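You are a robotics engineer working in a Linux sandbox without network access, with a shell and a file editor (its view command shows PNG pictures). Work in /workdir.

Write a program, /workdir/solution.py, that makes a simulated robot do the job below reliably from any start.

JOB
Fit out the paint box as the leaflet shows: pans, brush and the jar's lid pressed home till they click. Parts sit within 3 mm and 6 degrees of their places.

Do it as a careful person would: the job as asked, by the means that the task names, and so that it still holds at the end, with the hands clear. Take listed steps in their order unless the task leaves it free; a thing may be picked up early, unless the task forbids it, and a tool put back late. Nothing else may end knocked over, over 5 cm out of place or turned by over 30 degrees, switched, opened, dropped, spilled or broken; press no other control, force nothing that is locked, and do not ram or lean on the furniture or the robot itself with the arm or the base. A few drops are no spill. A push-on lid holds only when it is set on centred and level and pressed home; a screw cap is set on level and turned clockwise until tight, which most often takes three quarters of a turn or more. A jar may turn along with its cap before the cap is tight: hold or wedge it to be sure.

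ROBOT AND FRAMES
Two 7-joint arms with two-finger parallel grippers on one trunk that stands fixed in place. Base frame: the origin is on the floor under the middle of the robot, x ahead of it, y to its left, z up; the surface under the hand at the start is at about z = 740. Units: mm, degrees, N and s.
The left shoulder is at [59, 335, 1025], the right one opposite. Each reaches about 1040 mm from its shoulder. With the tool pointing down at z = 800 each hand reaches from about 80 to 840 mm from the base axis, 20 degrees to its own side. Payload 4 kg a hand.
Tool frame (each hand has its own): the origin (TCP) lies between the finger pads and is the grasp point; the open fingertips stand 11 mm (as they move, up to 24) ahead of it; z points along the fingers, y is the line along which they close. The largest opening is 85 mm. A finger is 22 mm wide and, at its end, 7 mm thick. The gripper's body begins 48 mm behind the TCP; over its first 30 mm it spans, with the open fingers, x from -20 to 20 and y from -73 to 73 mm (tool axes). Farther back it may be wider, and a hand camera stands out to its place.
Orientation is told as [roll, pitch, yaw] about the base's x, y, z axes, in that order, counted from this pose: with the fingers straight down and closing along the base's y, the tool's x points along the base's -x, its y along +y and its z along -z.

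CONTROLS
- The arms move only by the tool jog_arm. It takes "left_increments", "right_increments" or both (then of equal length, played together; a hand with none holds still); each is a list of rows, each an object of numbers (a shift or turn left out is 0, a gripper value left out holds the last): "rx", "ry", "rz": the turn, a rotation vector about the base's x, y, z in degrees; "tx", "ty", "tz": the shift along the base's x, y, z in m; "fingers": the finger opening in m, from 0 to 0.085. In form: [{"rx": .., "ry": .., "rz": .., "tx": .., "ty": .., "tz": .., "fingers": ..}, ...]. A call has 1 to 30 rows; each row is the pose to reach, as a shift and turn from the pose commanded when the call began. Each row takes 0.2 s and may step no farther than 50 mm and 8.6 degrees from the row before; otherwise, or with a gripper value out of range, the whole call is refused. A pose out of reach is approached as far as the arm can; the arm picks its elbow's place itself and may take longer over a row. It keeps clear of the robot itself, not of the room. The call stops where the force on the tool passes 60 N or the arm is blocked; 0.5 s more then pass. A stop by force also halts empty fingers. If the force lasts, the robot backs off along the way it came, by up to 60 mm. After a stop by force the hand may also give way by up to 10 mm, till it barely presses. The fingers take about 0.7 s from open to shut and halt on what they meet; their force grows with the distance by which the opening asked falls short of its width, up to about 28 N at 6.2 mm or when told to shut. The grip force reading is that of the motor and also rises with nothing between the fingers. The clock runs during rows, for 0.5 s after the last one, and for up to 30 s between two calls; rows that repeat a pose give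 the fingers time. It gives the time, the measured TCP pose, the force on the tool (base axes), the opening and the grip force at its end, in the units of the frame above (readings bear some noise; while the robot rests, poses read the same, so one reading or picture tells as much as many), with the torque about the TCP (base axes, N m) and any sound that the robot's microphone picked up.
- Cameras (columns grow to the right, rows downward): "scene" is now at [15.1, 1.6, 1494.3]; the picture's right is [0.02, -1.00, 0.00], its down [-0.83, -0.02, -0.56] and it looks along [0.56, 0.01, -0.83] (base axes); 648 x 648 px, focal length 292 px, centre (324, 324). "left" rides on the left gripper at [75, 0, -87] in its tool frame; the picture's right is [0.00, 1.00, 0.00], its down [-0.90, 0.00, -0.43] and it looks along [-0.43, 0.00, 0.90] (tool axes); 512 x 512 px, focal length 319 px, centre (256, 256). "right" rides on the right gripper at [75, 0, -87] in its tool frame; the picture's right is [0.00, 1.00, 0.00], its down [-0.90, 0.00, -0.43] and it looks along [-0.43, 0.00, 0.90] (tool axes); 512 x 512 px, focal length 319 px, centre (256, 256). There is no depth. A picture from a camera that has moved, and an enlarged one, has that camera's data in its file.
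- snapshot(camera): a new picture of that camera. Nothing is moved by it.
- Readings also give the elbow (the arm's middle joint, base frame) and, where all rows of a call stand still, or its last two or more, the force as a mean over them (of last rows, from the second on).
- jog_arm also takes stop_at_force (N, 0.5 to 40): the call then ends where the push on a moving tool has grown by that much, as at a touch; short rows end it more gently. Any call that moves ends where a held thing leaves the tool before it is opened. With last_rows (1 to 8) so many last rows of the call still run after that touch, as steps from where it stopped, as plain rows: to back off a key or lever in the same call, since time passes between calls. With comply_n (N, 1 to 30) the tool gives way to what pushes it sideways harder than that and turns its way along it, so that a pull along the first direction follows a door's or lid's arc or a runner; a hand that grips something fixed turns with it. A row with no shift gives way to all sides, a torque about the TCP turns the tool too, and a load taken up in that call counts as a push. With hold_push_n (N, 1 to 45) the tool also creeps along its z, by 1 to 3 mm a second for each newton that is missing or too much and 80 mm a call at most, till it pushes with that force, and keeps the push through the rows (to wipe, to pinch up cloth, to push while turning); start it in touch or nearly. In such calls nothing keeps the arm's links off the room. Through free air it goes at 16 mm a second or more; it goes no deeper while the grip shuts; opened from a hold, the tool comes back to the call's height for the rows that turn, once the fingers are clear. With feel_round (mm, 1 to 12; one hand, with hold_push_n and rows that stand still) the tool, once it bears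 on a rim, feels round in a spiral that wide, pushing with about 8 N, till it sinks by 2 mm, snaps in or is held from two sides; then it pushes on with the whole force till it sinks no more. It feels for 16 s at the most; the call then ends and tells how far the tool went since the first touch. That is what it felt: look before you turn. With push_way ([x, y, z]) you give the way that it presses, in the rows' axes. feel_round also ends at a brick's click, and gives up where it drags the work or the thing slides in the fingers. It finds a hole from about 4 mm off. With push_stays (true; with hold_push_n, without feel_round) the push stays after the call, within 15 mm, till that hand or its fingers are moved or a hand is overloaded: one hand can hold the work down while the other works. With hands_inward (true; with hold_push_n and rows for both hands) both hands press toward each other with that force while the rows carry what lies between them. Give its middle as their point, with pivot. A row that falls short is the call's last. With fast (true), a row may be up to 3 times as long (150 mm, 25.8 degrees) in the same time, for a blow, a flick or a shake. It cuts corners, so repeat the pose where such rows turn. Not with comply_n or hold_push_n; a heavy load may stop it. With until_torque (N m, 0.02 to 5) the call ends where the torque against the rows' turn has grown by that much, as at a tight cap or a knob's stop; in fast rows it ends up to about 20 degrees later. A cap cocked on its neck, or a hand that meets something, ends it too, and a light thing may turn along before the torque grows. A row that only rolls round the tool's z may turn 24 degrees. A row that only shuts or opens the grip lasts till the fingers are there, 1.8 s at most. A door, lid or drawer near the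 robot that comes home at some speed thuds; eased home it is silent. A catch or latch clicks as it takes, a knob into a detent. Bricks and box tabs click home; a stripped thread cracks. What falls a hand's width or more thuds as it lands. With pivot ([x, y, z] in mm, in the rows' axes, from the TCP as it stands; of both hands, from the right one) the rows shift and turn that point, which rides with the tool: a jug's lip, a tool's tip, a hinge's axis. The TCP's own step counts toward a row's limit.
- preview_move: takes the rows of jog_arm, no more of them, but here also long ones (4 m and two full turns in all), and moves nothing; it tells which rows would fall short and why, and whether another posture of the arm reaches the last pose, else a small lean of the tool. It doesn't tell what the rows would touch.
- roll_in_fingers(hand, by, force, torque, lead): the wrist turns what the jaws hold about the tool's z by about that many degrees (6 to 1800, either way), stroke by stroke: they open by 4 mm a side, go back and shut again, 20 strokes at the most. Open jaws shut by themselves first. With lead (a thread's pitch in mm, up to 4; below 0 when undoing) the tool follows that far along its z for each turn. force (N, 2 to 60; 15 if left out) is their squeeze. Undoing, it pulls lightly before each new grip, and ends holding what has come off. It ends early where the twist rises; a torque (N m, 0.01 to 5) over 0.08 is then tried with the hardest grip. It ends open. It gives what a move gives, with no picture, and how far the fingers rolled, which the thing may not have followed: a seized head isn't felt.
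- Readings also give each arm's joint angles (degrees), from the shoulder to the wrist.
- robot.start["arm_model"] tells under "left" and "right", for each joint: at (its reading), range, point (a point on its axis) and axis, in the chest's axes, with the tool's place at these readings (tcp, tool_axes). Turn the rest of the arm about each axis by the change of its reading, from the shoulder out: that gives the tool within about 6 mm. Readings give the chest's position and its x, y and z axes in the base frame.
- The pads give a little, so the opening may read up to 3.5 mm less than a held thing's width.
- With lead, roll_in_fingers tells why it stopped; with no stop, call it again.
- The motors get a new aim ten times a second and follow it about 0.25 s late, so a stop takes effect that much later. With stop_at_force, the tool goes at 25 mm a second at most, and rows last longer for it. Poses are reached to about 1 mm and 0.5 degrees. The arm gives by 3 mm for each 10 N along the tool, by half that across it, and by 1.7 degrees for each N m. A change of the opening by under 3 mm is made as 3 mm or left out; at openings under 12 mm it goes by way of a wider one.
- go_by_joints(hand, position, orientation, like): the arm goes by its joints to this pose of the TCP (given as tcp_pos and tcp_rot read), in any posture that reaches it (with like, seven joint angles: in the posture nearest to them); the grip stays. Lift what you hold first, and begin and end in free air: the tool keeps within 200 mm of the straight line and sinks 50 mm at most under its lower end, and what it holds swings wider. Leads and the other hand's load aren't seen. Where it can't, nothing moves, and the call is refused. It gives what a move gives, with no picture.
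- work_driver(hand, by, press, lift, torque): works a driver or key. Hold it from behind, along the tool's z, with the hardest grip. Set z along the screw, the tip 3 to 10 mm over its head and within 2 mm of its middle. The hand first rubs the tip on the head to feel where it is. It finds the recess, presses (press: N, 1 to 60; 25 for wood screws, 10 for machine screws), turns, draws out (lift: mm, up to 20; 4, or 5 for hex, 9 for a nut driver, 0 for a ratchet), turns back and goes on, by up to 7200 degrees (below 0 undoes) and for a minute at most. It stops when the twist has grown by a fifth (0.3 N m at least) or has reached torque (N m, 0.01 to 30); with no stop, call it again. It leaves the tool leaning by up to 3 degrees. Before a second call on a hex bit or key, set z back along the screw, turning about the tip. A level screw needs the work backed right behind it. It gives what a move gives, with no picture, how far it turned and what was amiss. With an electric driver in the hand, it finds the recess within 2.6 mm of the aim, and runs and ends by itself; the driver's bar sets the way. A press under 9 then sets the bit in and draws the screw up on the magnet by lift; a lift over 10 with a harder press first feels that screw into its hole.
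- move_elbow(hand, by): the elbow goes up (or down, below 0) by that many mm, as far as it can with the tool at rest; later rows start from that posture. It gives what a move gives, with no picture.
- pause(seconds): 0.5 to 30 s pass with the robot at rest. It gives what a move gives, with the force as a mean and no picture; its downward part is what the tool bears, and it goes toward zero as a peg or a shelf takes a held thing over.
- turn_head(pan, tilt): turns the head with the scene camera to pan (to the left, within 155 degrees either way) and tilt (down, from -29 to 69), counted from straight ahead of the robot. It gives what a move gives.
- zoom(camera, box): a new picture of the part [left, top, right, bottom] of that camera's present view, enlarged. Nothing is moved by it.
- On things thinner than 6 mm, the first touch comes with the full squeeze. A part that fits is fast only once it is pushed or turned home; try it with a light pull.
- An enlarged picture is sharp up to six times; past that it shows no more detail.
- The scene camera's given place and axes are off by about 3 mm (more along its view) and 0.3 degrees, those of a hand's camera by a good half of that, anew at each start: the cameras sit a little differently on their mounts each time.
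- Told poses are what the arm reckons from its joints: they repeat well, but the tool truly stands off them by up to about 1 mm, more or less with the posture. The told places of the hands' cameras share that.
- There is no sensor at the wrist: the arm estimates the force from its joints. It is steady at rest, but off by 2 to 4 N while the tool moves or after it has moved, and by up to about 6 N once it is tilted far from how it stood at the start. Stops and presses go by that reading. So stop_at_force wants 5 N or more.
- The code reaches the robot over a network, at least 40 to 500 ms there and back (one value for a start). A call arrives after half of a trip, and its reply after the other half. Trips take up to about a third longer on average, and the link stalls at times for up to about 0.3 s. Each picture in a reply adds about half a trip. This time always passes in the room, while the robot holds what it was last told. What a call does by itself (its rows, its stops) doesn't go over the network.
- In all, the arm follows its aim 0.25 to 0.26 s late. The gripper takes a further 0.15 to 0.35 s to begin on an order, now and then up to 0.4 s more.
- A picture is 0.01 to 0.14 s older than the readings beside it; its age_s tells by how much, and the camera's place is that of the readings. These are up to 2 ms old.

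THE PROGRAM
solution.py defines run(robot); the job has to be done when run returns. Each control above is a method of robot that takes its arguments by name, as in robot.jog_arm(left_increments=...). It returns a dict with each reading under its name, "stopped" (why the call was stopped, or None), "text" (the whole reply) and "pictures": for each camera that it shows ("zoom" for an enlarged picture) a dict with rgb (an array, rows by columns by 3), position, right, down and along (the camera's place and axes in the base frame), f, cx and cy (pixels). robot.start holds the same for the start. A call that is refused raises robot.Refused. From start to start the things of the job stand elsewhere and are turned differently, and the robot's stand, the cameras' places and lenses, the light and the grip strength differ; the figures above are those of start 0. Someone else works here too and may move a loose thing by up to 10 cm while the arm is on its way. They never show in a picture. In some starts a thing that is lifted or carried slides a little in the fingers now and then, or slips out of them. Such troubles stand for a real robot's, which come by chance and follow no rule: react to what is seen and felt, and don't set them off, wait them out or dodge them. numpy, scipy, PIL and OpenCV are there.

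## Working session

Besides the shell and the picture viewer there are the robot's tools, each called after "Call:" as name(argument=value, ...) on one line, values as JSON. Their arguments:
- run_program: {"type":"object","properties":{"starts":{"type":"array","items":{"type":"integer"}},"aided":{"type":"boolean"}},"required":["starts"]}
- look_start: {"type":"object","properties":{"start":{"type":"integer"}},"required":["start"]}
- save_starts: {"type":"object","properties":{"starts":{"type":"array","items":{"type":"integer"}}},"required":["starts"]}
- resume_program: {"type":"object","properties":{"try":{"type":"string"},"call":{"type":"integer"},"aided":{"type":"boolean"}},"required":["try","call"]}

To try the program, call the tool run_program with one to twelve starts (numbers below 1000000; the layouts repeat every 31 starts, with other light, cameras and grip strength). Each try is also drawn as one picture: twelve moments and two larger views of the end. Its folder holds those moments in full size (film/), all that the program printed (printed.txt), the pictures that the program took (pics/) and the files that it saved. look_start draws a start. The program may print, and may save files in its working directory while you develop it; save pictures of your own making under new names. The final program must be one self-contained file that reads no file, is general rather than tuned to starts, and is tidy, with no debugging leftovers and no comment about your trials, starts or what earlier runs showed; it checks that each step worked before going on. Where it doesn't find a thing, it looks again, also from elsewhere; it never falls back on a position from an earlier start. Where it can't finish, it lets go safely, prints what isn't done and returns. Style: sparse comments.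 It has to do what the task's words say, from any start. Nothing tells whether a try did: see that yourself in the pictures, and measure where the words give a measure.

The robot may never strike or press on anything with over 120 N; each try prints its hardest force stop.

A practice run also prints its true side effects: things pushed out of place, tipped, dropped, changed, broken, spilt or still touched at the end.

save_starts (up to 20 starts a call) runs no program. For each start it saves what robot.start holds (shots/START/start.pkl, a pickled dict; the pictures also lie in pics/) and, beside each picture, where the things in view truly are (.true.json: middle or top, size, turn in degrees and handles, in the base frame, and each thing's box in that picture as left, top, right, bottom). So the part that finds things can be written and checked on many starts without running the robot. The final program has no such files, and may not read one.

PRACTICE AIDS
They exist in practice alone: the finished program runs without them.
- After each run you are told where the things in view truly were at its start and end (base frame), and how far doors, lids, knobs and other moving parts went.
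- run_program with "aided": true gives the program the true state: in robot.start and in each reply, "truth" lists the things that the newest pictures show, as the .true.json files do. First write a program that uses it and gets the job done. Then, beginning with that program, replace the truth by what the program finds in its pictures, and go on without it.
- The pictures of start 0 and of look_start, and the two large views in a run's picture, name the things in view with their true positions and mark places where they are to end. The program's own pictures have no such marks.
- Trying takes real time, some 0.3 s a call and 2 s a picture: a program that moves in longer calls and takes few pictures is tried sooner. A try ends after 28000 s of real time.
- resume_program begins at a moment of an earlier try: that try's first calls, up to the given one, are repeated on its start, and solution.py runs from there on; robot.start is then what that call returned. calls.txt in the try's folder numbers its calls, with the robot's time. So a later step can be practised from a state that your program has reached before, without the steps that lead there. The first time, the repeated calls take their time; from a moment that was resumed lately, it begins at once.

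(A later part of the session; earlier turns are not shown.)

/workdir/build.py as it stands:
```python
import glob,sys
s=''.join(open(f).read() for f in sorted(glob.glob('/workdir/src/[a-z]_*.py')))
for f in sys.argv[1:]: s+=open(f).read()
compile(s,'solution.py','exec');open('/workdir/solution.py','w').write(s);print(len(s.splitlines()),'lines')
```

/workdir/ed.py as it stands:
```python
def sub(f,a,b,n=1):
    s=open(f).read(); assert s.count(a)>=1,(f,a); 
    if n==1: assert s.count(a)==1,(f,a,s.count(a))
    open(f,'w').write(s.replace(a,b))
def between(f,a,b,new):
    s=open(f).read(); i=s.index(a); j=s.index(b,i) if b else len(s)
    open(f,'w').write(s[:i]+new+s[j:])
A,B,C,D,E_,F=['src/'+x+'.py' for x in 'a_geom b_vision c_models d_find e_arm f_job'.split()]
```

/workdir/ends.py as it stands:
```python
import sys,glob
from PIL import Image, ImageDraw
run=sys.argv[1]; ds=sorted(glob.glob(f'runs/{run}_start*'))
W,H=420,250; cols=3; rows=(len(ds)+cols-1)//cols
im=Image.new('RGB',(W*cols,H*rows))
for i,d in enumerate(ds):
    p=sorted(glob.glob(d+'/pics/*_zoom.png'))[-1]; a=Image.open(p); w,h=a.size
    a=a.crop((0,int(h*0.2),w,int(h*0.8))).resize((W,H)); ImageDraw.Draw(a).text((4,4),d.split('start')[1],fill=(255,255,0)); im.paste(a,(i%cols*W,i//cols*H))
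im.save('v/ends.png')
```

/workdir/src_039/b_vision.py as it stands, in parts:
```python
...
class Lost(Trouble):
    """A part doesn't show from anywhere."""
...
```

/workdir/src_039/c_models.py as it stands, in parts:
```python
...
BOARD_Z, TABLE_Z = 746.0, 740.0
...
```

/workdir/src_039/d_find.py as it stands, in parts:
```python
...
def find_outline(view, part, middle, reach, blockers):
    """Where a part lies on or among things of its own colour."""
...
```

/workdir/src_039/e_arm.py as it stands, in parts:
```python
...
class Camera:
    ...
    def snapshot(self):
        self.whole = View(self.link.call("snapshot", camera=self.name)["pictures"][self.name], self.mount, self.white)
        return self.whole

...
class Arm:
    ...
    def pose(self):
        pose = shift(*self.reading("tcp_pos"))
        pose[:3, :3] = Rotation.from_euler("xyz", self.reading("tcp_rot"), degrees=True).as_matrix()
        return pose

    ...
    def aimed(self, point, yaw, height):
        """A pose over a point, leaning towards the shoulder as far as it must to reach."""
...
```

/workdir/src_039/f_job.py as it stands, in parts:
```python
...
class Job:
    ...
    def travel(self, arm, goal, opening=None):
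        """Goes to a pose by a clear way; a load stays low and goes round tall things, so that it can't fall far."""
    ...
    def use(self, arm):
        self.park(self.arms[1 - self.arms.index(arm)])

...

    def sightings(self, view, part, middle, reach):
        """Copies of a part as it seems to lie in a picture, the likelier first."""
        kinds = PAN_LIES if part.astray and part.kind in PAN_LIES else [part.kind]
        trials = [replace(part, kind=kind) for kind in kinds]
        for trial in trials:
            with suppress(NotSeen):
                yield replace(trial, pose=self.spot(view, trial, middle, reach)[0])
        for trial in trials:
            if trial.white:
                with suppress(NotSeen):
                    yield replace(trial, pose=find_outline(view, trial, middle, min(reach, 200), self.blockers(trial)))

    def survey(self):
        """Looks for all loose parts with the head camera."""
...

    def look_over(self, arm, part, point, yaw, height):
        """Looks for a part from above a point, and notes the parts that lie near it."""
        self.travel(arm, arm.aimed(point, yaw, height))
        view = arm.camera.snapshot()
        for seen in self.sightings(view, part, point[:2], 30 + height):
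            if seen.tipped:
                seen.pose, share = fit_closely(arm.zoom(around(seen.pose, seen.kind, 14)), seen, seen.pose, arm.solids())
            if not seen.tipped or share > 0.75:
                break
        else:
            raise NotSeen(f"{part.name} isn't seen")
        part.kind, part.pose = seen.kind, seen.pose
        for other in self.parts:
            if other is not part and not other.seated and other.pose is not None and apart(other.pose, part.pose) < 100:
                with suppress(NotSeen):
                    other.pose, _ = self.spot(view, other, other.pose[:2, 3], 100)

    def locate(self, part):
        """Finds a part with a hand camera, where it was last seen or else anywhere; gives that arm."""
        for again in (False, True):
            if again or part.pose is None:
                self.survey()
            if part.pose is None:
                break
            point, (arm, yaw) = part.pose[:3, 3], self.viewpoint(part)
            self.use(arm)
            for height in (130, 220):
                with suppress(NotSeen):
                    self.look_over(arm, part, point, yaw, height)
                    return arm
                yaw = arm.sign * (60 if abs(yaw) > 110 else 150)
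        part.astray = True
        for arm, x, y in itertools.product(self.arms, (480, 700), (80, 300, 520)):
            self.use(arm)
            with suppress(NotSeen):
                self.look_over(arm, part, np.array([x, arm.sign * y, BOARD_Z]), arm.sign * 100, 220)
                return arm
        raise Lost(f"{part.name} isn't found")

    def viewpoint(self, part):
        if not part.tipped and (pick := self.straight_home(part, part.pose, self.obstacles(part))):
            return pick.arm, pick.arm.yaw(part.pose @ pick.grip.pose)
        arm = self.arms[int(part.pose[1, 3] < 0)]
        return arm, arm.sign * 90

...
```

Call:
run_program(starts=[204,205,206,207,208,209,210,211,212,213,214,216])

```text
start 204: the program ran to its end; ended at 457 s after 250 calls; force stops 0; side effects: none; picture: runs/040_start204/film.png
truly, at the start (base frame, mm): mixing dish middle [775.0, -273.0, 754.0], turned 96.0 degrees; water jar middle [617.0, -132.0, 765.0], turned 144.0 degrees; paint pan middle [628.0, 261.0, 753.0], turned -96.0 degrees; paint pan middle [738.0, 245.0, 753.0], turned -146.0 degrees; paint pan middle [672.0, 453.0, 751.0], turned -169.0 degrees; paint pan middle [789.0, 433.0, 752.0], turned 33.0 degrees; paint pan middle [539.0, 454.0, 750.0], turned 102.0 degrees; paint pan middle [550.0, 261.0, 753.0], turned 8.0 degrees; paint pan middle [791.0, 332.0, 752.0], turned 52.0 degrees; paint pan middle [477.0, 173.0, 753.0], turned 175.0 degrees; jar lid middle [666.0, -311.0, 752.0], turned 157.0 degrees; travel brush middle [537.0, -200.0, 758.0], turned -90.0 degrees; paint parts board middle [623.0, 60.0, 749.0], turned -90.0 degrees; paint box middle [643.0, 60.0, 753.0], turned -90.0 degrees
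truly, at the end (base frame, mm): mixing dish middle [629.0, 122.0, 758.0], turned 90.0 degrees; water jar middle [618.0, -34.0, 769.0], turned 90.0 degrees; paint pan middle [686.0, 176.0, 757.0], turned -90.0 degrees; paint pan middle [686.0, 143.0, 757.0], turned 90.0 degrees; paint pan middle [686.0, 110.0, 757.0], turned 90.0 degrees; paint pan middle [686.0, 77.0, 757.0], turned -90.0 degrees; paint pan middle [686.0, 44.0, 757.0], turned 90.0 degrees; paint pan middle [686.0, 11.0, 757.0], turned -90.0 degrees; paint pan middle [686.0, -22.0, 757.0], turned 90.0 degrees; paint pan middle [686.0, -55.0, 757.0], turned 90.0 degrees; jar lid middle [618.0, -34.0, 787.0], turned 127.0 degrees; travel brush middle [587.0, 98.0, 758.0], turned -90.0 degrees; teal stitched napkin middle [586.0, 652.0, 741.0], its own corners [[718.0, 530.0, 741.0], [709.0, 774.0, 742.0], [463.0, 768.0, 741.0], [471.0, 524.0, 743.0]], 100% lying open
pan 7: pan 7 isn't between the fingers as it should be
The paint box is fitted out.

start 205: the program ran to its end; ended at 409 s after 243 calls; force stops 0; side effects: none; picture: runs/040_start205/film.png
truly, at the start (base frame, mm): mixing dish middle [764.0, -276.0, 754.0], turned -90.0 degrees; water jar middle [629.0, -115.0, 765.0], turned 10.0 degrees; paint pan middle [657.0, 255.0, 753.0], turned -78.0 degrees; paint pan middle [756.0, 222.0, 753.0], turned -47.0 degrees; paint pan middle [699.0, 329.0, 753.0], turned 93.0 degrees; paint pan middle [722.0, 432.0, 753.0], turned -103.0 degrees; paint pan middle [483.0, 414.0, 753.0], turned -8.0 degrees; paint pan middle [576.0, 252.0, 753.0], turned 85.0 degrees; paint pan middle [798.0, 309.0, 751.0], turned 80.0 degrees; paint pan middle [465.0, 217.0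, 753.0], turned -101.0 degrees; jar lid middle [611.0, -310.0, 752.0], turned 166.0 degrees; travel brush middle [537.0, -200.0, 758.0], turned -90.0 degrees; paint parts board middle [623.0, 60.0, 749.0], turned -90.0 degrees; paint box middle [643.0, 60.0, 753.0], turned -90.0 degrees
truly, at the end (base frame, mm): mixing dish middle [628.0, 122.0, 758.0], turned -90.0 degrees; water jar middle [618.0, -36.0, 769.0], turned 90.0 degrees; paint pan middle [686.0, 175.0, 757.0], turned -90.0 degrees; paint pan middle [685.0, 142.0, 757.0], turned -90.0 degrees; paint pan middle [685.0, 109.0, 757.0], turned 90.0 degrees; paint pan middle [685.0, 76.0, 757.0], turned -90.0 degrees; paint pan middle [685.0, 43.0, 757.0], turned -90.0 degrees; paint pan middle [685.0, 10.0, 757.0], turned 90.0 degrees; paint pan middle [685.0, -23.0, 757.0], turned -90.0 degrees; paint pan middle [685.0, -56.0, 757.0], turned -90.0 degrees; jar lid middle [618.0, -36.0, 787.0], turned 136.0 degrees; travel brush middle [586.0, 98.0, 758.0], turned -90.0 degrees; teal stitched napkin middle [586.0, 652.0, 741.0], its own corners [[718.0, 531.0, 741.0], [709.0, 775.0, 742.0], [462.0, 768.0, 741.0], [471.0, 524.0, 743.0]], 100% lying open
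The paint box is fitted out.

start 206: the program ran to its end; ended at 485 s after 243 calls; force stops 0; side effects: none; picture: runs/040_start206/film.png
truly, at the start (base frame, mm): mixing dish middle [743.0, -307.0, 754.0], turned 167.0 degrees; water jar middle [752.0, -184.0, 765.0], turned 95.0 degrees; paint pan middle [753.0, 9.0, 753.0], turned -51.0 degrees; paint pan middle [759.0, 138.0, 753.0], turned 18.0 degrees; paint pan middle [494.0, 203.0, 753.0], turned -56.0 degrees; paint pan middle [789.0, 227.0, 752.0], turned -162.0 degrees; paint pan middle [626.0, 319.0, 753.0], turned 157.0 degrees; paint pan middle [704.0, 349.0, 751.0], turned -92.0 degrees; paint pan middle [718.0, 223.0, 753.0], turned -83.0 degrees; paint pan middle [533.0, 96.0, 753.0], turned -77.0 degrees; jar lid middle [686.0, -381.0, 752.0], turned -179.0 degrees; travel brush middle [537.0, -300.0, 758.0], turned -90.0 degrees; paint parts board middle [623.0, -40.0, 749.0], turned -90.0 degrees; paint box middle [643.0, -40.0, 753.0], turned -90.0 degrees
truly, at the end (base frame, mm): mixing dish middle [628.0, 22.0, 758.0], turned -90.0 degrees; water jar middle [619.0, -135.0, 769.0], turned -180.0 degrees; paint pan middle [686.0, 75.0, 757.0], turned -90.0 degrees; paint pan middle [686.0, 42.0, 757.0], turned -90.0 degrees; paint pan middle [686.0, 9.0, 757.0], turned -90.0 degrees; paint pan middle [686.0, -24.0, 757.0], turned 90.0 degrees; paint pan middle [686.0, -57.0, 757.0], turned 90.0 degrees; paint pan middle [686.0, -90.0, 757.0], turned -90.0 degrees; paint pan middle [686.0, -123.0, 757.0], turned -90.0 degrees; paint pan middle [686.0, -156.0, 757.0], turned -90.0 degrees; jar lid middle [619.0, -135.0, 787.0], turned -103.0 degrees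; travel brush middle [587.0, -3.0, 758.0], turned -90.0 degrees; teal stitched napkin middle [586.0, 552.0, 741.0], its own corners [[718.0, 430.0, 741.0], [709.0, 674.0, 742.0], [463.0, 668.0, 741.0], [471.0, 424.0, 743.0]], 100% lying open
The paint box is fitted out.

start 207: the program ran to its end; ended at 545 s after 275 calls; force stops 0; side effects: none; picture: runs/040_start207/film.png
truly, at the start (base frame, mm): mixing dish middle [797.0, -250.0, 752.0], turned 76.0 degrees; water jar middle [614.0, -119.0, 765.0], turned -12.0 degrees; paint pan middle [634.0, 245.0, 753.0], turned 42.0 degrees; paint pan middle [765.0, 167.0, 753.0], turned -168.0 degrees; paint pan middle [524.0, 169.0, 753.0], turned -42.0 degrees; paint pan middle [791.0, 352.0, 752.0], turned -101.0 degrees; paint pan middle [502.0, 233.0, 753.0], turned 121.0 degrees; paint pan middle [486.0, 452.0, 751.0], turned 110.0 degrees; paint pan middle [768.0, 434.0, 753.0], turned 55.0 degrees; paint pan middle [541.0, 365.0, 753.0], turned 83.0 degrees; jar lid middle [644.0, -302.0, 752.0], turned -97.0 degrees; travel brush middle [537.0, -200.0, 758.0], turned -90.0 degrees; teal stitched napkin middle [586.0, 652.0, 741.0], its own corners [[718.0, 530.0, 741.0], [709.0, 774.0, 742.0], [463.0, 768.0, 741.0], [471.0, 524.0, 743.0]], 100% lying open; paint parts board middle [623.0, 60.0, 749.0], turned -90.0 degrees; paint box middle [643.0, 60.0, 753.0], turned -90.0 degrees
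truly, at the end (base frame, mm): mixing dish middle [629.0, 121.0, 758.0], turned 90.0 degrees; water jar middle [618.0, -35.0, 769.0], turned 0.0 degrees; paint pan middle [686.0, 175.0, 757.0], turned 90.0 degrees; paint pan middle [686.0, 142.0, 757.0], turned 90.0 degrees; paint pan middle [686.0, 109.0, 757.0], turned -90.0 degrees; paint pan middle [686.0, 76.0, 757.0], turned 90.0 degrees; paint pan middle [686.0, 43.0, 757.0], turned 90.0 degrees; paint pan middle [686.0, 10.0, 757.0], turned 90.0 degrees; paint pan middle [686.0, -23.0, 757.0], turned -90.0 degrees; paint pan middle [686.0, -56.0, 757.0], turned 90.0 degrees; jar lid middle [618.0, -35.0, 787.0], turned -67.0 degrees; travel brush middle [587.0, 97.0, 758.0], turned -90.0 degrees; teal stitched napkin middle [586.0, 652.0, 741.0], its own corners [[718.0, 530.0, 741.0], [709.0, 774.0, 742.0], [463.0, 768.0, 741.0], [471.0, 524.0, 743.0]], 100% lying open
pan 4: the part slipped out of the fingers
pan 6: the part slipped out of the fingers
pan 6: pan 6 isn't where it was
pan 6: pan 6 isn't where it was
The paint box is fitted out.

start 208: the program ran to its end; ended at 473 s after 268 calls; force stops 0; side effects: none; picture: runs/040_start208/film.png
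truly, at the start (base frame, mm): mixing dish middle [645.0, -370.0, 754.0], turned -3.0 degrees; water jar middle [758.0, -126.0, 765.0], turned -2.0 degrees; paint pan middle [742.0, 97.0, 753.0], turned -79.0 degrees; paint pan middle [756.0, -23.0, 753.0], turned 103.0 degrees; paint pan middle [504.0, 183.0, 753.0], turned 121.0 degrees; paint pan middle [769.0, 248.0, 753.0], turned 14.0 degrees; paint pan middle [556.0, 282.0, 753.0], turned 90.0 degrees; paint pan middle [677.0, 335.0, 747.0], turned 143.0 degrees; paint pan middle [739.0, 179.0, 753.0], turned 31.0 degrees; paint pan middle [505.0, -7.0, 753.0], turned 71.0 degrees; jar lid middle [702.0, -447.0, 752.0], turned -7.0 degrees; travel brush middle [537.0, -350.0, 758.0], turned -90.0 degrees; paint parts board middle [623.0, -90.0, 749.0], turned -90.0 degrees; paint box middle [643.0, -90.0, 753.0], turned -90.0 degrees; teal stitched napkin middle [586.0, 502.0, 741.0], its own corners [[718.0, 381.0, 741.0], [709.0, 625.0, 742.0], [462.0, 618.0, 741.0], [471.0, 374.0, 743.0]], 100% lying open
truly, at the end (base frame, mm): mixing dish middle [628.0, -28.0, 758.0], turned 90.0 degrees; water jar middle [619.0, -184.0, 769.0], turned 90.0 degrees; paint pan middle [685.0, 27.0, 757.0], turned -90.0 degrees; paint pan middle [686.0, -6.0, 757.0], turned 90.0 degrees; paint pan middle [686.0, -39.0, 757.0], turned 90.0 degrees; paint pan middle [686.0, -72.0, 757.0], turned -90.0 degrees; paint pan middle [686.0, -105.0, 757.0], turned 90.0 degrees; paint pan middle [686.0, -138.0, 757.0], turned 90.0 degrees; paint pan middle [686.0, -171.0, 757.0], turned -90.0 degrees; paint pan middle [686.0, -204.0, 757.0], turned 90.0 degrees; jar lid middle [619.0, -184.0, 787.0], turned 101.0 degrees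; travel brush middle [587.0, -51.0, 758.0], turned -90.0 degrees; teal stitched napkin middle [586.0, 502.0, 741.0], its own corners [[718.0, 381.0, 741.0], [709.0, 625.0, 742.0], [462.0, 618.0, 741.0], [471.0, 374.0, 743.0]], 100% lying open
The paint box is fitted out.

start 209: the program ran to its end; ended at 479 s after 275 calls; force stops 0; side effects: none; picture: runs/040_start209/film.png
truly, at the start (base frame, mm): mixing dish middle [736.0, -298.0, 754.0], turned -115.0 degrees; water jar middle [618.0, -244.0, 765.0], turned -57.0 degrees; paint pan middle [761.0, 89.0, 753.0], turned 89.0 degrees; paint pan middle [744.0, 148.0, 753.0], turned -19.0 degrees; paint pan middle [519.0, -40.0, 753.0], turned 110.0 degrees; paint pan middle [794.0, 332.0, 751.0], turned 70.0 degrees; paint pan middle [675.0, 347.0, 752.0], turned -151.0 degrees; paint pan middle [592.0, 348.0, 752.0], turned -7.0 degrees; paint pan middle [785.0, 263.0, 753.0], turned -98.0 degrees; paint pan middle [531.0, 64.0, 753.0], turned 158.0 degrees; jar lid middle [650.0, -322.0, 752.0], turned 116.0 degrees; travel brush middle [537.0, -300.0, 758.0], turned -90.0 degrees; paint parts board middle [623.0, -40.0, 749.0], turned -90.0 degrees; paint box middle [643.0, -40.0, 753.0], turned -90.0 degrees; paint box leaflet middle [893.0, -40.0, 873.0], turned -90.0 degrees
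truly, at the end (base frame, mm): mixing dish middle [628.0, 22.0, 758.0], turned -90.0 degrees; water jar middle [618.0, -135.0, 769.0], turned 0.0 degrees; paint pan middle [686.0, 76.0, 757.0], turned 90.0 degrees; paint pan middle [686.0, 43.0, 757.0], turned -90.0 degrees; paint pan middle [686.0, 10.0, 757.0], turned 90.0 degrees; paint pan middle [686.0, -23.0, 757.0], turned -90.0 degrees; paint pan middle [686.0, -57.0, 757.0], turned 91.0 degrees; paint pan middle [686.0, -89.0, 757.0], turned -90.0 degrees; paint pan middle [686.0, -122.0, 757.0], turned 90.0 degrees; paint pan middle [686.0, -155.0, 757.0], turned 90.0 degrees; jar lid middle [618.0, -135.0, 787.0], turned -123.0 degrees; travel brush middle [587.0, -2.0, 758.0], turned -90.0 degrees; teal stitched napkin middle [586.0, 552.0, 741.0], its own corners [[718.0, 431.0, 741.0], [709.0, 675.0, 742.0], [462.0, 668.0, 741.0], [471.0, 424.0, 743.0]], 100% lying open
The paint box is fitted out.

start 210: the program ran to its end; ended at 511 s after 259 calls; force stops 0; side effects: none; picture: runs/040_start210/film.png
truly, at the start (base frame, mm): mixing dish middle [680.0, -365.0, 754.0], turned -91.0 degrees; water jar middle [726.0, -247.0, 765.0], turned -50.0 degrees; paint pan middle [628.0, 161.0, 753.0], turned -96.0 degrees; paint pan middle [754.0, 106.0, 753.0], turned -174.0 degrees; paint pan middle [604.0, 371.0, 747.0], turned 149.0 degrees; paint pan middle [787.0, 228.0, 752.0], turned 115.0 degrees; paint pan middle [687.0, 335.0, 753.0], turned 18.0 degrees; paint pan middle [526.0, -25.0, 753.0], turned -150.0 degrees; paint pan middle [746.0, 309.0, 753.0], turned 167.0 degrees; paint pan middle [468.0, 288.0, 753.0], turned 17.0 degrees; jar lid middle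 [600.0, -415.0, 752.0], turned -68.0 degrees; travel brush middle [537.0, -300.0, 758.0], turned -90.0 degrees; paint parts board middle [623.0, -40.0, 749.0], turned -90.0 degrees; paint box middle [643.0, -40.0, 753.0], turned -90.0 degrees
truly, at the end (base frame, mm): mixing dish middle [628.0, 22.0, 758.0], turned -90.0 degrees; water jar middle [617.0, -136.0, 769.0], turned 0.0 degrees; paint pan middle [685.0, 75.0, 757.0], turned -90.0 degrees; paint pan middle [685.0, 42.0, 757.0], turned 90.0 degrees; paint pan middle [685.0, 9.0, 757.0], turned 90.0 degrees; paint pan middle [685.0, -24.0, 757.0], turned 90.0 degrees; paint pan middle [685.0, -57.0, 757.0], turned -90.0 degrees; paint pan middle [685.0, -90.0, 757.0], turned -90.0 degrees; paint pan middle [685.0, -123.0, 757.0], turned 90.0 degrees; paint pan middle [685.0, -156.0, 757.0], turned 90.0 degrees; jar lid middle [617.0, -136.0, 787.0], turned 54.0 degrees; travel brush middle [586.0, -3.0, 758.0], turned -90.0 degrees; teal stitched napkin middle [586.0, 552.0, 741.0], its own corners [[718.0, 430.0, 741.0], [709.0, 674.0, 742.0], [463.0, 668.0, 741.0], [471.0, 424.0, 743.0]], 100% lying open
pan 5: the part slipped out of the fingers
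The paint box is fitted out.

start 211: the program ran to its end; ended at 873 s after 371 calls; force stops 0; side effects: none; picture: runs/040_start211/film.png
truly, at the start (base frame, mm): mixing dish middle [768.0, -245.0, 754.0], turned -94.0 degrees; water jar middle [659.0, -205.0, 765.0], turned -138.0 degrees; paint pan middle [674.0, 198.0, 753.0], turned 47.0 degrees; paint pan middle [768.0, 211.0, 753.0], turned -96.0 degrees; paint pan middle [537.0, 329.0, 753.0], turned -50.0 degrees; paint pan middle [773.0, 360.0, 753.0], turned 137.0 degrees; paint pan middle [533.0, 444.0, 747.0], turned 79.0 degrees; paint pan middle [690.0, 422.0, 747.0], turned 168.0 degrees; paint pan middle [850.0, 341.0, 750.0], turned 11.0 degrees; paint pan middle [541.0, 392.0, 753.0], turned 115.0 degrees; jar lid middle [695.0, -317.0, 752.0], turned -43.0 degrees; travel brush middle [587.0, -250.0, 758.0], turned -90.0 degrees; teal stitched napkin middle [636.0, 602.0, 741.0], its own corners [[768.0, 480.0, 741.0], [759.0, 724.0, 742.0], [513.0, 718.0, 741.0], [521.0, 474.0, 743.0]], 100% lying open; paint parts board middle [673.0, 10.0, 749.0], turned -90.0 degrees; paint box middle [693.0, 10.0, 753.0], turned -90.0 degrees
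truly, at the end (base frame, mm): mixing dish middle [678.0, 72.0, 758.0], turned -90.0 degrees; water jar middle [668.0, -85.0, 769.0], turned -180.0 degrees; paint pan middle [736.0, 126.0, 757.0], turned 90.0 degrees; paint pan middle [736.0, 93.0, 757.0], turned -90.0 degrees; paint pan middle [736.0, 60.0, 757.0], turned -90.0 degrees; paint pan middle [736.0, 27.0, 757.0], turned 90.0 degrees; paint pan middle [736.0, -6.0, 757.0], turned 90.0 degrees; paint pan middle [736.0, -39.0, 757.0], turned 91.0 degrees; paint pan middle [736.0, -72.0, 757.0], turned -90.0 degrees; paint pan middle [736.0, -105.0, 757.0], turned 90.0 degrees; jar lid middle [668.0, -85.0, 787.0], turned -74.0 degrees; travel brush middle [637.0, 48.0, 758.0], turned -90.0 degrees; teal stitched napkin middle [636.0, 602.0, 741.0], its own corners [[768.0, 480.0, 741.0], [759.0, 724.0, 742.0], [513.0, 718.0, 741.0], [521.0, 474.0, 743.0]], 100% lying open
pan 3: the part slipped out of the fingers
pan 3: pan 3 isn't where it was
pan 3: pan 3 isn't between the fingers as it should be
pan 3: pan 3 isn't between the fingers as it should be
pan 3: pan 3 isn't between the fingers as it should be
pan 7: the part slipped out of the fingers
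The paint box is fitted out.

start 212: the program ran to its end; ended at 485 s after 275 calls; force stops 0; side effects: none; picture: runs/040_start212/film.png
truly, at the start (base frame, mm): mixing dish middle [735.0, -297.0, 754.0], turned 13.0 degrees; water jar middle [688.0, -175.0, 765.0], turned -86.0 degrees; paint pan middle [702.0, 222.0, 753.0], turned 70.0 degrees; paint pan middle [803.0, 139.0, 753.0], turned -76.0 degrees; paint pan middle [580.0, 125.0, 753.0], turned 160.0 degrees; paint pan middle [814.0, 404.0, 751.0], turned 50.0 degrees; paint pan middle [564.0, 276.0, 753.0], turned 126.0 degrees; paint pan middle [536.0, 376.0, 753.0], turned 14.0 degrees; paint pan middle [768.0, 273.0, 753.0], turned -83.0 degrees; paint pan middle [660.0, 347.0, 753.0], turned 99.0 degrees; jar lid middle [697.0, -384.0, 750.0], turned -168.0 degrees; travel brush middle [587.0, -250.0, 758.0], turned -90.0 degrees; paint parts board middle [673.0, 10.0, 749.0], turned -90.0 degrees; paint box middle [693.0, 10.0, 753.0], turned -90.0 degrees
truly, at the end (base frame, mm): mixing dish middle [678.0, 72.0, 758.0], turned 90.0 degrees; water jar middle [668.0, -85.0, 769.0], turned 0.0 degrees; paint pan middle [736.0, 125.0, 757.0], turned 90.0 degrees; paint pan middle [736.0, 92.0, 757.0], turned -90.0 degrees; paint pan middle [736.0, 59.0, 757.0], turned 90.0 degrees; paint pan middle [736.0, 26.0, 757.0], turned -90.0 degrees; paint pan middle [736.0, -7.0, 757.0], turned 90.0 degrees; paint pan middle [736.0, -40.0, 757.0], turned -90.0 degrees; paint pan middle [735.0, -73.0, 757.0], turned -90.0 degrees; paint pan middle [735.0, -106.0, 757.0], turned 90.0 degrees; jar lid middle [668.0, -85.0, 787.0], turned -62.0 degrees; travel brush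 middle [637.0, 48.0, 758.0], turned -90.0 degrees; teal stitched napkin middle [636.0, 602.0, 741.0], its own corners [[768.0, 481.0, 741.0], [759.0, 725.0, 742.0], [512.0, 718.0, 741.0], [521.0, 475.0, 743.0]], 100% lying open
The paint box is fitted out.

start 213: the program ran to its end; ended at 455 s after 224 calls; force stops 0; side effects: none; picture: runs/040_start213/film.png
truly, at the start (base frame, mm): mixing dish middle [637.0, -330.0, 753.0], turned -154.0 degrees; water jar middle [722.0, -128.0, 765.0], turned -116.0 degrees; paint pan middle [608.0, 265.0, 753.0], turned 159.0 degrees; paint pan middle [757.0, 234.0, 753.0], turned 115.0 degrees; paint pan middle [466.0, 398.0, 753.0], turned -107.0 degrees; paint pan middle [734.0, 432.0, 753.0], turned -112.0 degrees; paint pan middle [506.0, 293.0, 753.0], turned -22.0 degrees; paint pan middle [630.0, 369.0, 753.0], turned -167.0 degrees; paint pan middle [749.0, 322.0, 753.0], turned 172.0 degrees; paint pan middle [494.0, 99.0, 753.0], turned 170.0 degrees; jar lid middle [618.0, -184.0, 752.0], turned -165.0 degrees; travel brush middle [537.0, -200.0, 758.0], turned -90.0 degrees; paint parts board middle [623.0, 60.0, 749.0], turned -90.0 degrees; paint box middle [643.0, 60.0, 753.0], turned -90.0 degrees; teal stitched napkin middle [586.0, 652.0, 741.0], its own corners [[718.0, 530.0, 741.0], [709.0, 774.0, 742.0], [463.0, 768.0, 741.0], [471.0, 524.0, 743.0]], 100% lying open; paint box leaflet middle [893.0, 60.0, 873.0], turned -90.0 degrees
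truly, at the end (base frame, mm): mixing dish middle [626.0, 121.0, 758.0], turned -90.0 degrees; water jar middle [617.0, -35.0, 769.0], turned -90.0 degrees; paint pan middle [685.0, 175.0, 757.0], turned 90.0 degrees; paint pan middle [685.0, 142.0, 757.0], turned 90.0 degrees; paint pan middle [685.0, 109.0, 757.0], turned -90.0 degrees; paint pan middle [685.0, 76.0, 757.0], turned -90.0 degrees; paint pan middle [685.0, 43.0, 757.0], turned -90.0 degrees; paint pan middle [685.0, 10.0, 757.0], turned 90.0 degrees; paint pan middle [685.0, -23.0, 757.0], turned 90.0 degrees; paint pan middle [685.0, -56.0, 757.0], turned 90.0 degrees; jar lid middle [617.0, -35.0, 787.0], turned -135.0 degrees; travel brush middle [586.0, 98.0, 758.0], turned -90.0 degrees; teal stitched napkin middle [586.0, 652.0, 741.0], its own corners [[718.0, 530.0, 741.0], [709.0, 774.0, 742.0], [463.0, 768.0, 741.0], [471.0, 524.0, 743.0]], 100% lying open
The paint box is fitted out.

start 214: the program ran to its end; ended at 479 s after 251 calls; force stops 0; side effects: none; picture: runs/040_start214/film.png
truly, at the start (base frame, mm): mixing dish middle [589.0, -308.0, 754.0], turned -87.0 degrees; water jar middle [628.0, -155.0, 765.0], turned -80.0 degrees; paint pan middle [628.0, 261.0, 753.0], turned -96.0 degrees; paint pan middle [755.0, 224.0, 753.0], turned 82.0 degrees; paint pan middle [713.0, 401.0, 753.0], turned 99.0 degrees; paint pan middle [753.0, 344.0, 753.0], turned -54.0 degrees; paint pan middle [621.0, 340.0, 753.0], turned -178.0 degrees; paint pan middle [526.0, 479.0, 747.0], turned 151.0 degrees; paint pan middle [789.0, 416.0, 752.0], turned -144.0 degrees; paint pan middle [481.0, 149.0, 753.0], turned 9.0 degrees; jar lid middle [684.0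, -325.0, 751.0], turned -93.0 degrees; travel brush middle [537.0, -200.0, 758.0], turned -90.0 degrees; paint parts board middle [623.0, 60.0, 749.0], turned -90.0 degrees; paint box middle [643.0, 60.0, 753.0], turned -90.0 degrees; teal stitched napkin middle [586.0, 652.0, 741.0], its own corners [[718.0, 530.0, 741.0], [709.0, 774.0, 742.0], [463.0, 768.0, 741.0], [471.0, 524.0, 743.0]], 100% lying open
truly, at the end (base frame, mm): mixing dish middle [627.0, 123.0, 758.0], turned -90.0 degrees; water jar middle [618.0, -34.0, 769.0], turned 0.0 degrees; paint pan middle [685.0, 176.0, 757.0], turned -89.0 degrees; paint pan middle [685.0, 143.0, 757.0], turned 90.0 degrees; paint pan middle [685.0, 110.0, 757.0], turned 90.0 degrees; paint pan middle [685.0, 77.0, 757.0], turned -90.0 degrees; paint pan middle [685.0, 44.0, 757.0], turned 90.0 degrees; paint pan middle [685.0, 11.0, 757.0], turned 90.0 degrees; paint pan middle [685.0, -22.0, 757.0], turned 90.0 degrees; paint pan middle [685.0, -55.0, 757.0], turned 90.0 degrees; jar lid middle [618.0, -34.0, 787.0], turned -122.0 degrees; travel brush middle [586.0, 99.0, 758.0], turned -90.0 degrees; teal stitched napkin middle [586.0, 652.0, 741.0], its own corners [[718.0, 530.0, 741.0], [709.0, 774.0, 742.0], [463.0, 768.0, 741.0], [471.0, 524.0, 743.0]], 100% lying open
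pan 1: pan 1 isn't where it was
The paint box is fitted out.

start 216: the program ran to its end; ended at 438 s after 256 calls; force stops 0; side effects: none; picture: runs/040_start216/film.png
truly, at the start (base frame, mm): mixing dish middle [579.0, -526.0, 748.0], turned 9.0 degrees; water jar middle [628.0, -305.0, 765.0], turned -80.0 degrees; paint pan middle [628.0, 111.0, 753.0], turned -96.0 degrees; paint pan middle [756.0, 51.0, 753.0], turned -172.0 degrees; paint pan middle [670.0, 342.0, 747.0], turned 140.0 degrees; paint pan middle [744.0, 279.0, 753.0], turned -47.0 degrees; paint pan middle [704.0, 155.0, 753.0], turned -53.0 degrees; paint pan middle [529.0, 120.0, 753.0], turned 110.0 degrees; paint pan middle [779.0, 195.0, 753.0], turned -38.0 degrees; paint pan middle [495.0, -65.0, 753.0], turned 38.0 degrees; jar lid middle [591.0, -411.0, 752.0], turned 118.0 degrees; travel brush middle [537.0, -350.0, 758.0], turned -90.0 degrees; paint parts board middle [623.0, -90.0, 749.0], turned -90.0 degrees; paint box middle [643.0, -90.0, 753.0], turned -90.0 degrees
truly, at the end (base frame, mm): mixing dish middle [627.0, -29.0, 758.0], turned 90.0 degrees; water jar middle [616.0, -185.0, 769.0], turned -90.0 degrees; paint pan middle [686.0, 25.0, 757.0], turned -90.0 degrees; paint pan middle [686.0, -8.0, 757.0], turned 90.0 degrees; paint pan middle [685.0, -41.0, 757.0], turned 90.0 degrees; paint pan middle [685.0, -74.0, 757.0], turned -90.0 degrees; paint pan middle [685.0, -107.0, 757.0], turned -90.0 degrees; paint pan middle [685.0, -140.0, 757.0], turned 89.0 degrees; paint pan middle [685.0, -173.0, 757.0], turned -90.0 degrees; paint pan middle [685.0, -206.0, 757.0], turned 90.0 degrees; jar lid middle [616.0, -185.0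, 787.0], turned -153.0 degrees; travel brush middle [586.0, -52.0, 758.0], turned -91.0 degrees; teal stitched napkin middle [586.0, 502.0, 741.0], its own corners [[718.0, 380.0, 741.0], [709.0, 624.0, 742.0], [463.0, 618.0, 741.0], [471.0, 374.0, 743.0]], 100% lying open
pan 1: the part slipped out of the fingers
The paint box is fitted out.
```

```bash
cd /workdir && python3 ends.py 040 && python3 - <<'E'
from PIL import Image, ImageDraw
import glob,os,json
im=Image.open('/workdir/v/ends.png'); im.resize((945,750)).save('/workdir/v/ends_s.png')
d='/workdir/runs/040_start211/pics/'
fs=sorted(glob.glob(d+'*.png'))
fs=[f for f in fs if 60<int(os.path.basename(f)[:3])<235]
print(len(fs))
fs=fs[:40]
n=8;S=170
W=Image.new('RGB',(n*S,S*((len(fs)+n-1)//n)))
for k,f in enumerate(fs):
    a=Image.open(f).convert('RGB').resize((S,S)); ImageDraw.Draw(a).text((2,2),os.path.basename(f)[:-4],fill=(255,255,0)); W.paste(a,(k%n*S,k//n*S))
W.save('/workdir/v/m211.png')
E
```

```text
55
```

View /workdir/v/ends_s.png

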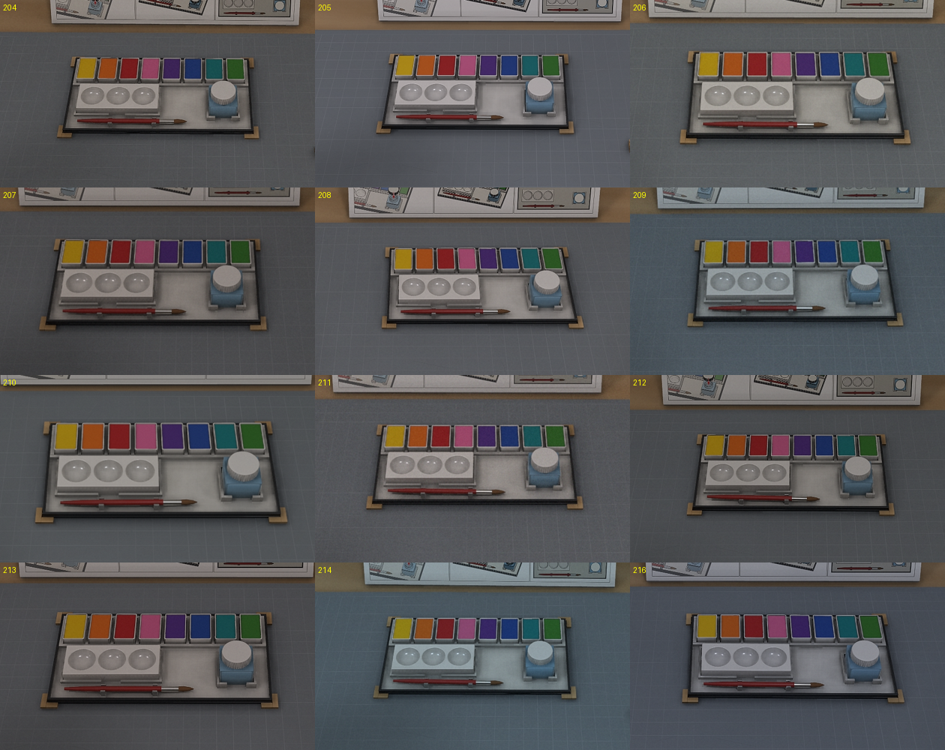

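View /workdir/v/m211.png

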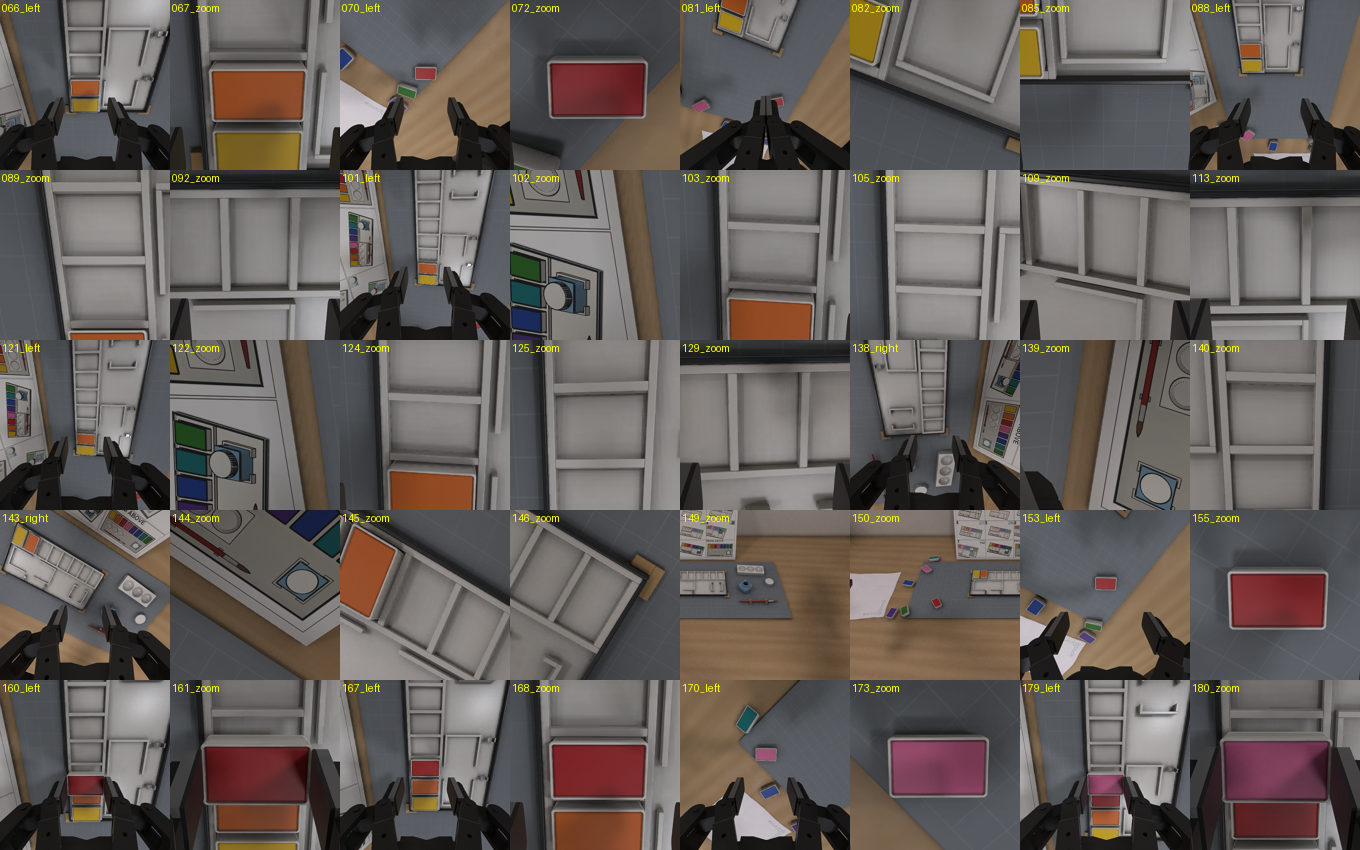

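```bash
cd /workdir && export OMP_NUM_THREADS=1 && python3 - <<'E'
from ed import *
sub(F,'''    def sightings(self, view, part, middle, reach):
        """Copies of a part as it seems to lie in a picture, the likelier first."""
''','''    def sightings(self, view, part, middle, reach, wary=False):
        """Copies of a part as it seems to lie in a picture, the likelier first."""
''')
sub(F,'''            if trial.white:
                with suppress(NotSeen):
                    yield replace(trial, pose=find_outline(''','''            if trial.white and not (wary and trial.tipped):
                with suppress(NotSeen):
                    yield replace(trial, pose=find_outline(''')
sub(F,'''    def look_over(self, arm, part, point, yaw, height):
        """Looks for a part from above a point, and notes the parts that lie near it."""
        self.travel(arm, arm.aimed(point, yaw, height))
        view = arm.camera.snapshot()
        for seen in self.sightings(view, part, point[:2], 30 + height):
''','''    def look_over(self, arm, part, point, yaw, height, wary):
        """Looks for a part from above a point, and notes the parts that lie near it."""
        self.use(arm)
        self.travel(arm, arm.aimed(point, yaw, height))
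        view = arm.camera.snapshot()
        for seen in self.sightings(view, part, point[:2], 30 + height, wary):
''')
between(F,"    def locate(self, part):","    def viewpoint(",'''    def lookouts(self, part):
        """Where to look for a part: where it was last seen, where the head camera sees it, and then everywhere."""
        for again in (False, True):
            if again or part.pose is None:
                self.survey()
            if part.pose is None:
                break
            point, (arm, yaw) = part.pose[:3, 3], self.viewpoint(part)
            yield arm, point, yaw, 130
            yield arm, point, arm.sign * (60 if abs(yaw) > 110 else 150), 220
        part.astray = True
        for arm, x, y in itertools.product(self.arms, (480, 700), (80, 300, 520)):
            yield arm, np.array([x, arm.sign * y, BOARD_Z]), arm.sign * 100, 220

    def locate(self, part):
        """Finds a part with a hand camera; gives that arm."""
        last = part.pose
        for wary in (not part.tipped, False):  # an empty cell has the outline of a tipped pan, so that counts last
            part.pose = last
            for arm, point, yaw, height in self.lookouts(part):
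                with suppress(NotSeen):
                    self.look_over(arm, part, point, yaw, height, wary)
                    return arm
        raise Lost(f"{part.name} isn't found")

''')
E
cat drop.py | cut -c1-200; cat dr.sh; python3 build.py dbg.py
```

```text
# ---- practice only: let each part fall once on its way over the box
import random as _rd
_dropped = set(); _insert = Job.insert; _jog = Arm.jog; _want = [None]
def _dinsert(self, arm, part):
    _want[0] = part if part.name not in _dropped and DROP(part) else None
    try: return _insert(self, arm, part)
    finally: _want[0] = None
def _djog(self, poses, opening=None, **o):
    part, J = _want[0], _J[0] if _J else None
    if part is not None and self.held is part and not o:
        loc = [apply(inv(J.box), (p @ self.load)[:3, 3]) for p in poses]
        over = [i for i, q in enumerate(loc) if abs(q[0]) < 88 and abs(q[1]) < 150]
        if over:
            k = _rd.Random(hash((tuple(np.round(self.camera.whole.eye, 1)), len(_dropped)))).choice(over)
            _dropped.add(part.name); _want[0] = None
            start, rows = self.pose, []
            for i, pose in enumerate(poses[:k + 2]):
                step = np.r_[(pose - start)[:3, 3] / 1000, untwist(pose @ inv(start))[3:]]
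                rows.append(dict(zip(("tx", "ty", "tz", "rx", "ry", "rz"), step.tolist())))
                if i >= k: rows[-1]["fingers"] = (self.reading("opening") + 14) / 1000
            _log("DROP", part.name, loc[k])
            self.link.call("jog_arm", **{f"{self.side}_increments": rows})
            self.held.pose, self.held = self.pose @ self.load, None
            raise Trouble("test drop")
    return _jog(self, poses, opening, **o)
Job.insert, Arm.jog = _dinsert, _djog
DROP = lambda part: part.kind is not PAN
_fit_in = Job.fit_in; _gave = set()
def _dfit(self, part):
    if part.name in _gave: return
    try: _fit_in(self, part)
    except Trouble as e: print("GAVE UP", e); _log("GAVE UP", part.name); _gave.add(part.name)
Job.fit_in = _dfit
#!/bin/bash
for r in "$@"; do echo == $r; awk '/^DROP/{printf "\n%s | ", $0; f=1} f==1&&/fit_closely/{printf "%s", $0; f=2} f==2&&/  plan/{printf " | %s", $0; f=0}' runs/$r/log.txt | sed 's/  */ /g; s/\.0,/,/g; s/fit_closely [a-z]* [0-9a-z]*//; s/\[ /[/g; s/tcp \[[^]]*\]//; s/DROP //' | sed -E 's/([0-9]\.[0-9])[0-9]/\1/g' | cut -c1-175; done
1611 lines
```

Call:
run_program(starts=[211,207])

```text
start 211: the program ran to its end; ended at 504 s after 286 calls; force stops 0; side effects: none; picture: runs/041_start211/film.png
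truly, at the start (base frame, mm): mixing dish middle [768.0, -245.0, 754.0], turned -94.0 degrees; water jar middle [659.0, -205.0, 765.0], turned -138.0 degrees; paint pan middle [674.0, 198.0, 753.0], turned 47.0 degrees; paint pan middle [768.0, 211.0, 753.0], turned -96.0 degrees; paint pan middle [537.0, 329.0, 753.0], turned -50.0 degrees; paint pan middle [773.0, 360.0, 753.0], turned 137.0 degrees; paint pan middle [533.0, 444.0, 747.0], turned 79.0 degrees; paint pan middle [690.0, 422.0, 747.0], turned 168.0 degrees; paint pan middle [850.0, 341.0, 750.0], turned 11.0 degrees; paint pan middle [541.0, 392.0, 753.0], turned 115.0 degrees; jar lid middle [695.0, -317.0, 752.0], turned -43.0 degrees; travel brush middle [587.0, -250.0, 758.0], turned -90.0 degrees; teal stitched napkin middle [636.0, 602.0, 741.0], its own corners [[768.0, 480.0, 741.0], [759.0, 724.0, 742.0], [513.0, 718.0, 741.0], [521.0, 474.0, 743.0]], 100% lying open; paint parts board middle [673.0, 10.0, 749.0], turned -90.0 degrees; paint box middle [693.0, 10.0, 753.0], turned -90.0 degrees
truly, at the end (base frame, mm): mixing dish middle [677.0, 71.0, 758.0], turned -90.0 degrees; water jar middle [666.0, -85.0, 769.0], turned -180.0 degrees; paint pan middle [735.0, 125.0, 757.0], turned 90.0 degrees; paint pan middle [735.0, 92.0, 757.0], turned -90.0 degrees; paint pan middle [735.0, 59.0, 757.0], turned -90.0 degrees; paint pan middle [735.0, 26.0, 757.0], turned 90.0 degrees; paint pan middle [735.0, -7.0, 757.0], turned 90.0 degrees; paint pan middle [735.0, -40.0, 757.0], turned 90.0 degrees; paint pan middle [735.0, -73.0, 757.0], turned -90.0 degrees; paint pan middle [734.0, -106.0, 757.0], turned 90.0 degrees; jar lid middle [666.0, -85.0, 787.0], turned 78.0 degrees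; travel brush middle [636.0, 48.0, 758.0], turned -90.0 degrees; teal stitched napkin middle [636.0, 602.0, 741.0], its own corners [[768.0, 480.0, 741.0], [759.0, 724.0, 742.0], [513.0, 718.0, 741.0], [521.0, 474.0, 743.0]], 100% lying open
pan 8: the part slipped out of the fingers
The paint box is fitted out.
calls 286 t 504.1

start 207: the program ran to its end; ended at 432 s after 259 calls; force stops 0; side effects: none; picture: runs/041_start207/film.png
truly, at the start (base frame, mm): mixing dish middle [797.0, -250.0, 752.0], turned 76.0 degrees; water jar middle [614.0, -119.0, 765.0], turned -12.0 degrees; paint pan middle [634.0, 245.0, 753.0], turned 42.0 degrees; paint pan middle [765.0, 167.0, 753.0], turned -168.0 degrees; paint pan middle [524.0, 169.0, 753.0], turned -42.0 degrees; paint pan middle [791.0, 352.0, 752.0], turned -101.0 degrees; paint pan middle [502.0, 233.0, 753.0], turned 121.0 degrees; paint pan middle [486.0, 452.0, 751.0], turned 110.0 degrees; paint pan middle [768.0, 434.0, 753.0], turned 55.0 degrees; paint pan middle [541.0, 365.0, 753.0], turned 83.0 degrees; jar lid middle [644.0, -302.0, 752.0], turned -97.0 degrees; travel brush middle [537.0, -200.0, 758.0], turned -90.0 degrees; teal stitched napkin middle [586.0, 652.0, 741.0], its own corners [[718.0, 530.0, 741.0], [709.0, 774.0, 742.0], [463.0, 768.0, 741.0], [471.0, 524.0, 743.0]], 100% lying open; paint parts board middle [623.0, 60.0, 749.0], turned -90.0 degrees; paint box middle [643.0, 60.0, 753.0], turned -90.0 degrees
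truly, at the end (base frame, mm): mixing dish middle [628.0, 121.0, 758.0], turned 90.0 degrees; water jar middle [618.0, -35.0, 769.0], turned 0.0 degrees; paint pan middle [685.0, 175.0, 757.0], turned 90.0 degrees; paint pan middle [685.0, 142.0, 757.0], turned 90.0 degrees; paint pan middle [685.0, 109.0, 757.0], turned -90.0 degrees; paint pan middle [685.0, 76.0, 757.0], turned 90.0 degrees; paint pan middle [686.0, 43.0, 757.0], turned 90.0 degrees; paint pan middle [686.0, 10.0, 757.0], turned 90.0 degrees; paint pan middle [686.0, -23.0, 757.0], turned -90.0 degrees; paint pan middle [686.0, -56.0, 757.0], turned 90.0 degrees; jar lid middle [618.0, -35.0, 787.0], turned -7.0 degrees; travel brush middle [586.0, 97.0, 758.0], turned -90.0 degrees; teal stitched napkin middle [586.0, 652.0, 741.0], its own corners [[718.0, 530.0, 741.0], [709.0, 774.0, 742.0], [463.0, 768.0, 741.0], [471.0, 524.0, 743.0]], 100% lying open
The paint box is fitted out.
calls 259 t 432.4
```

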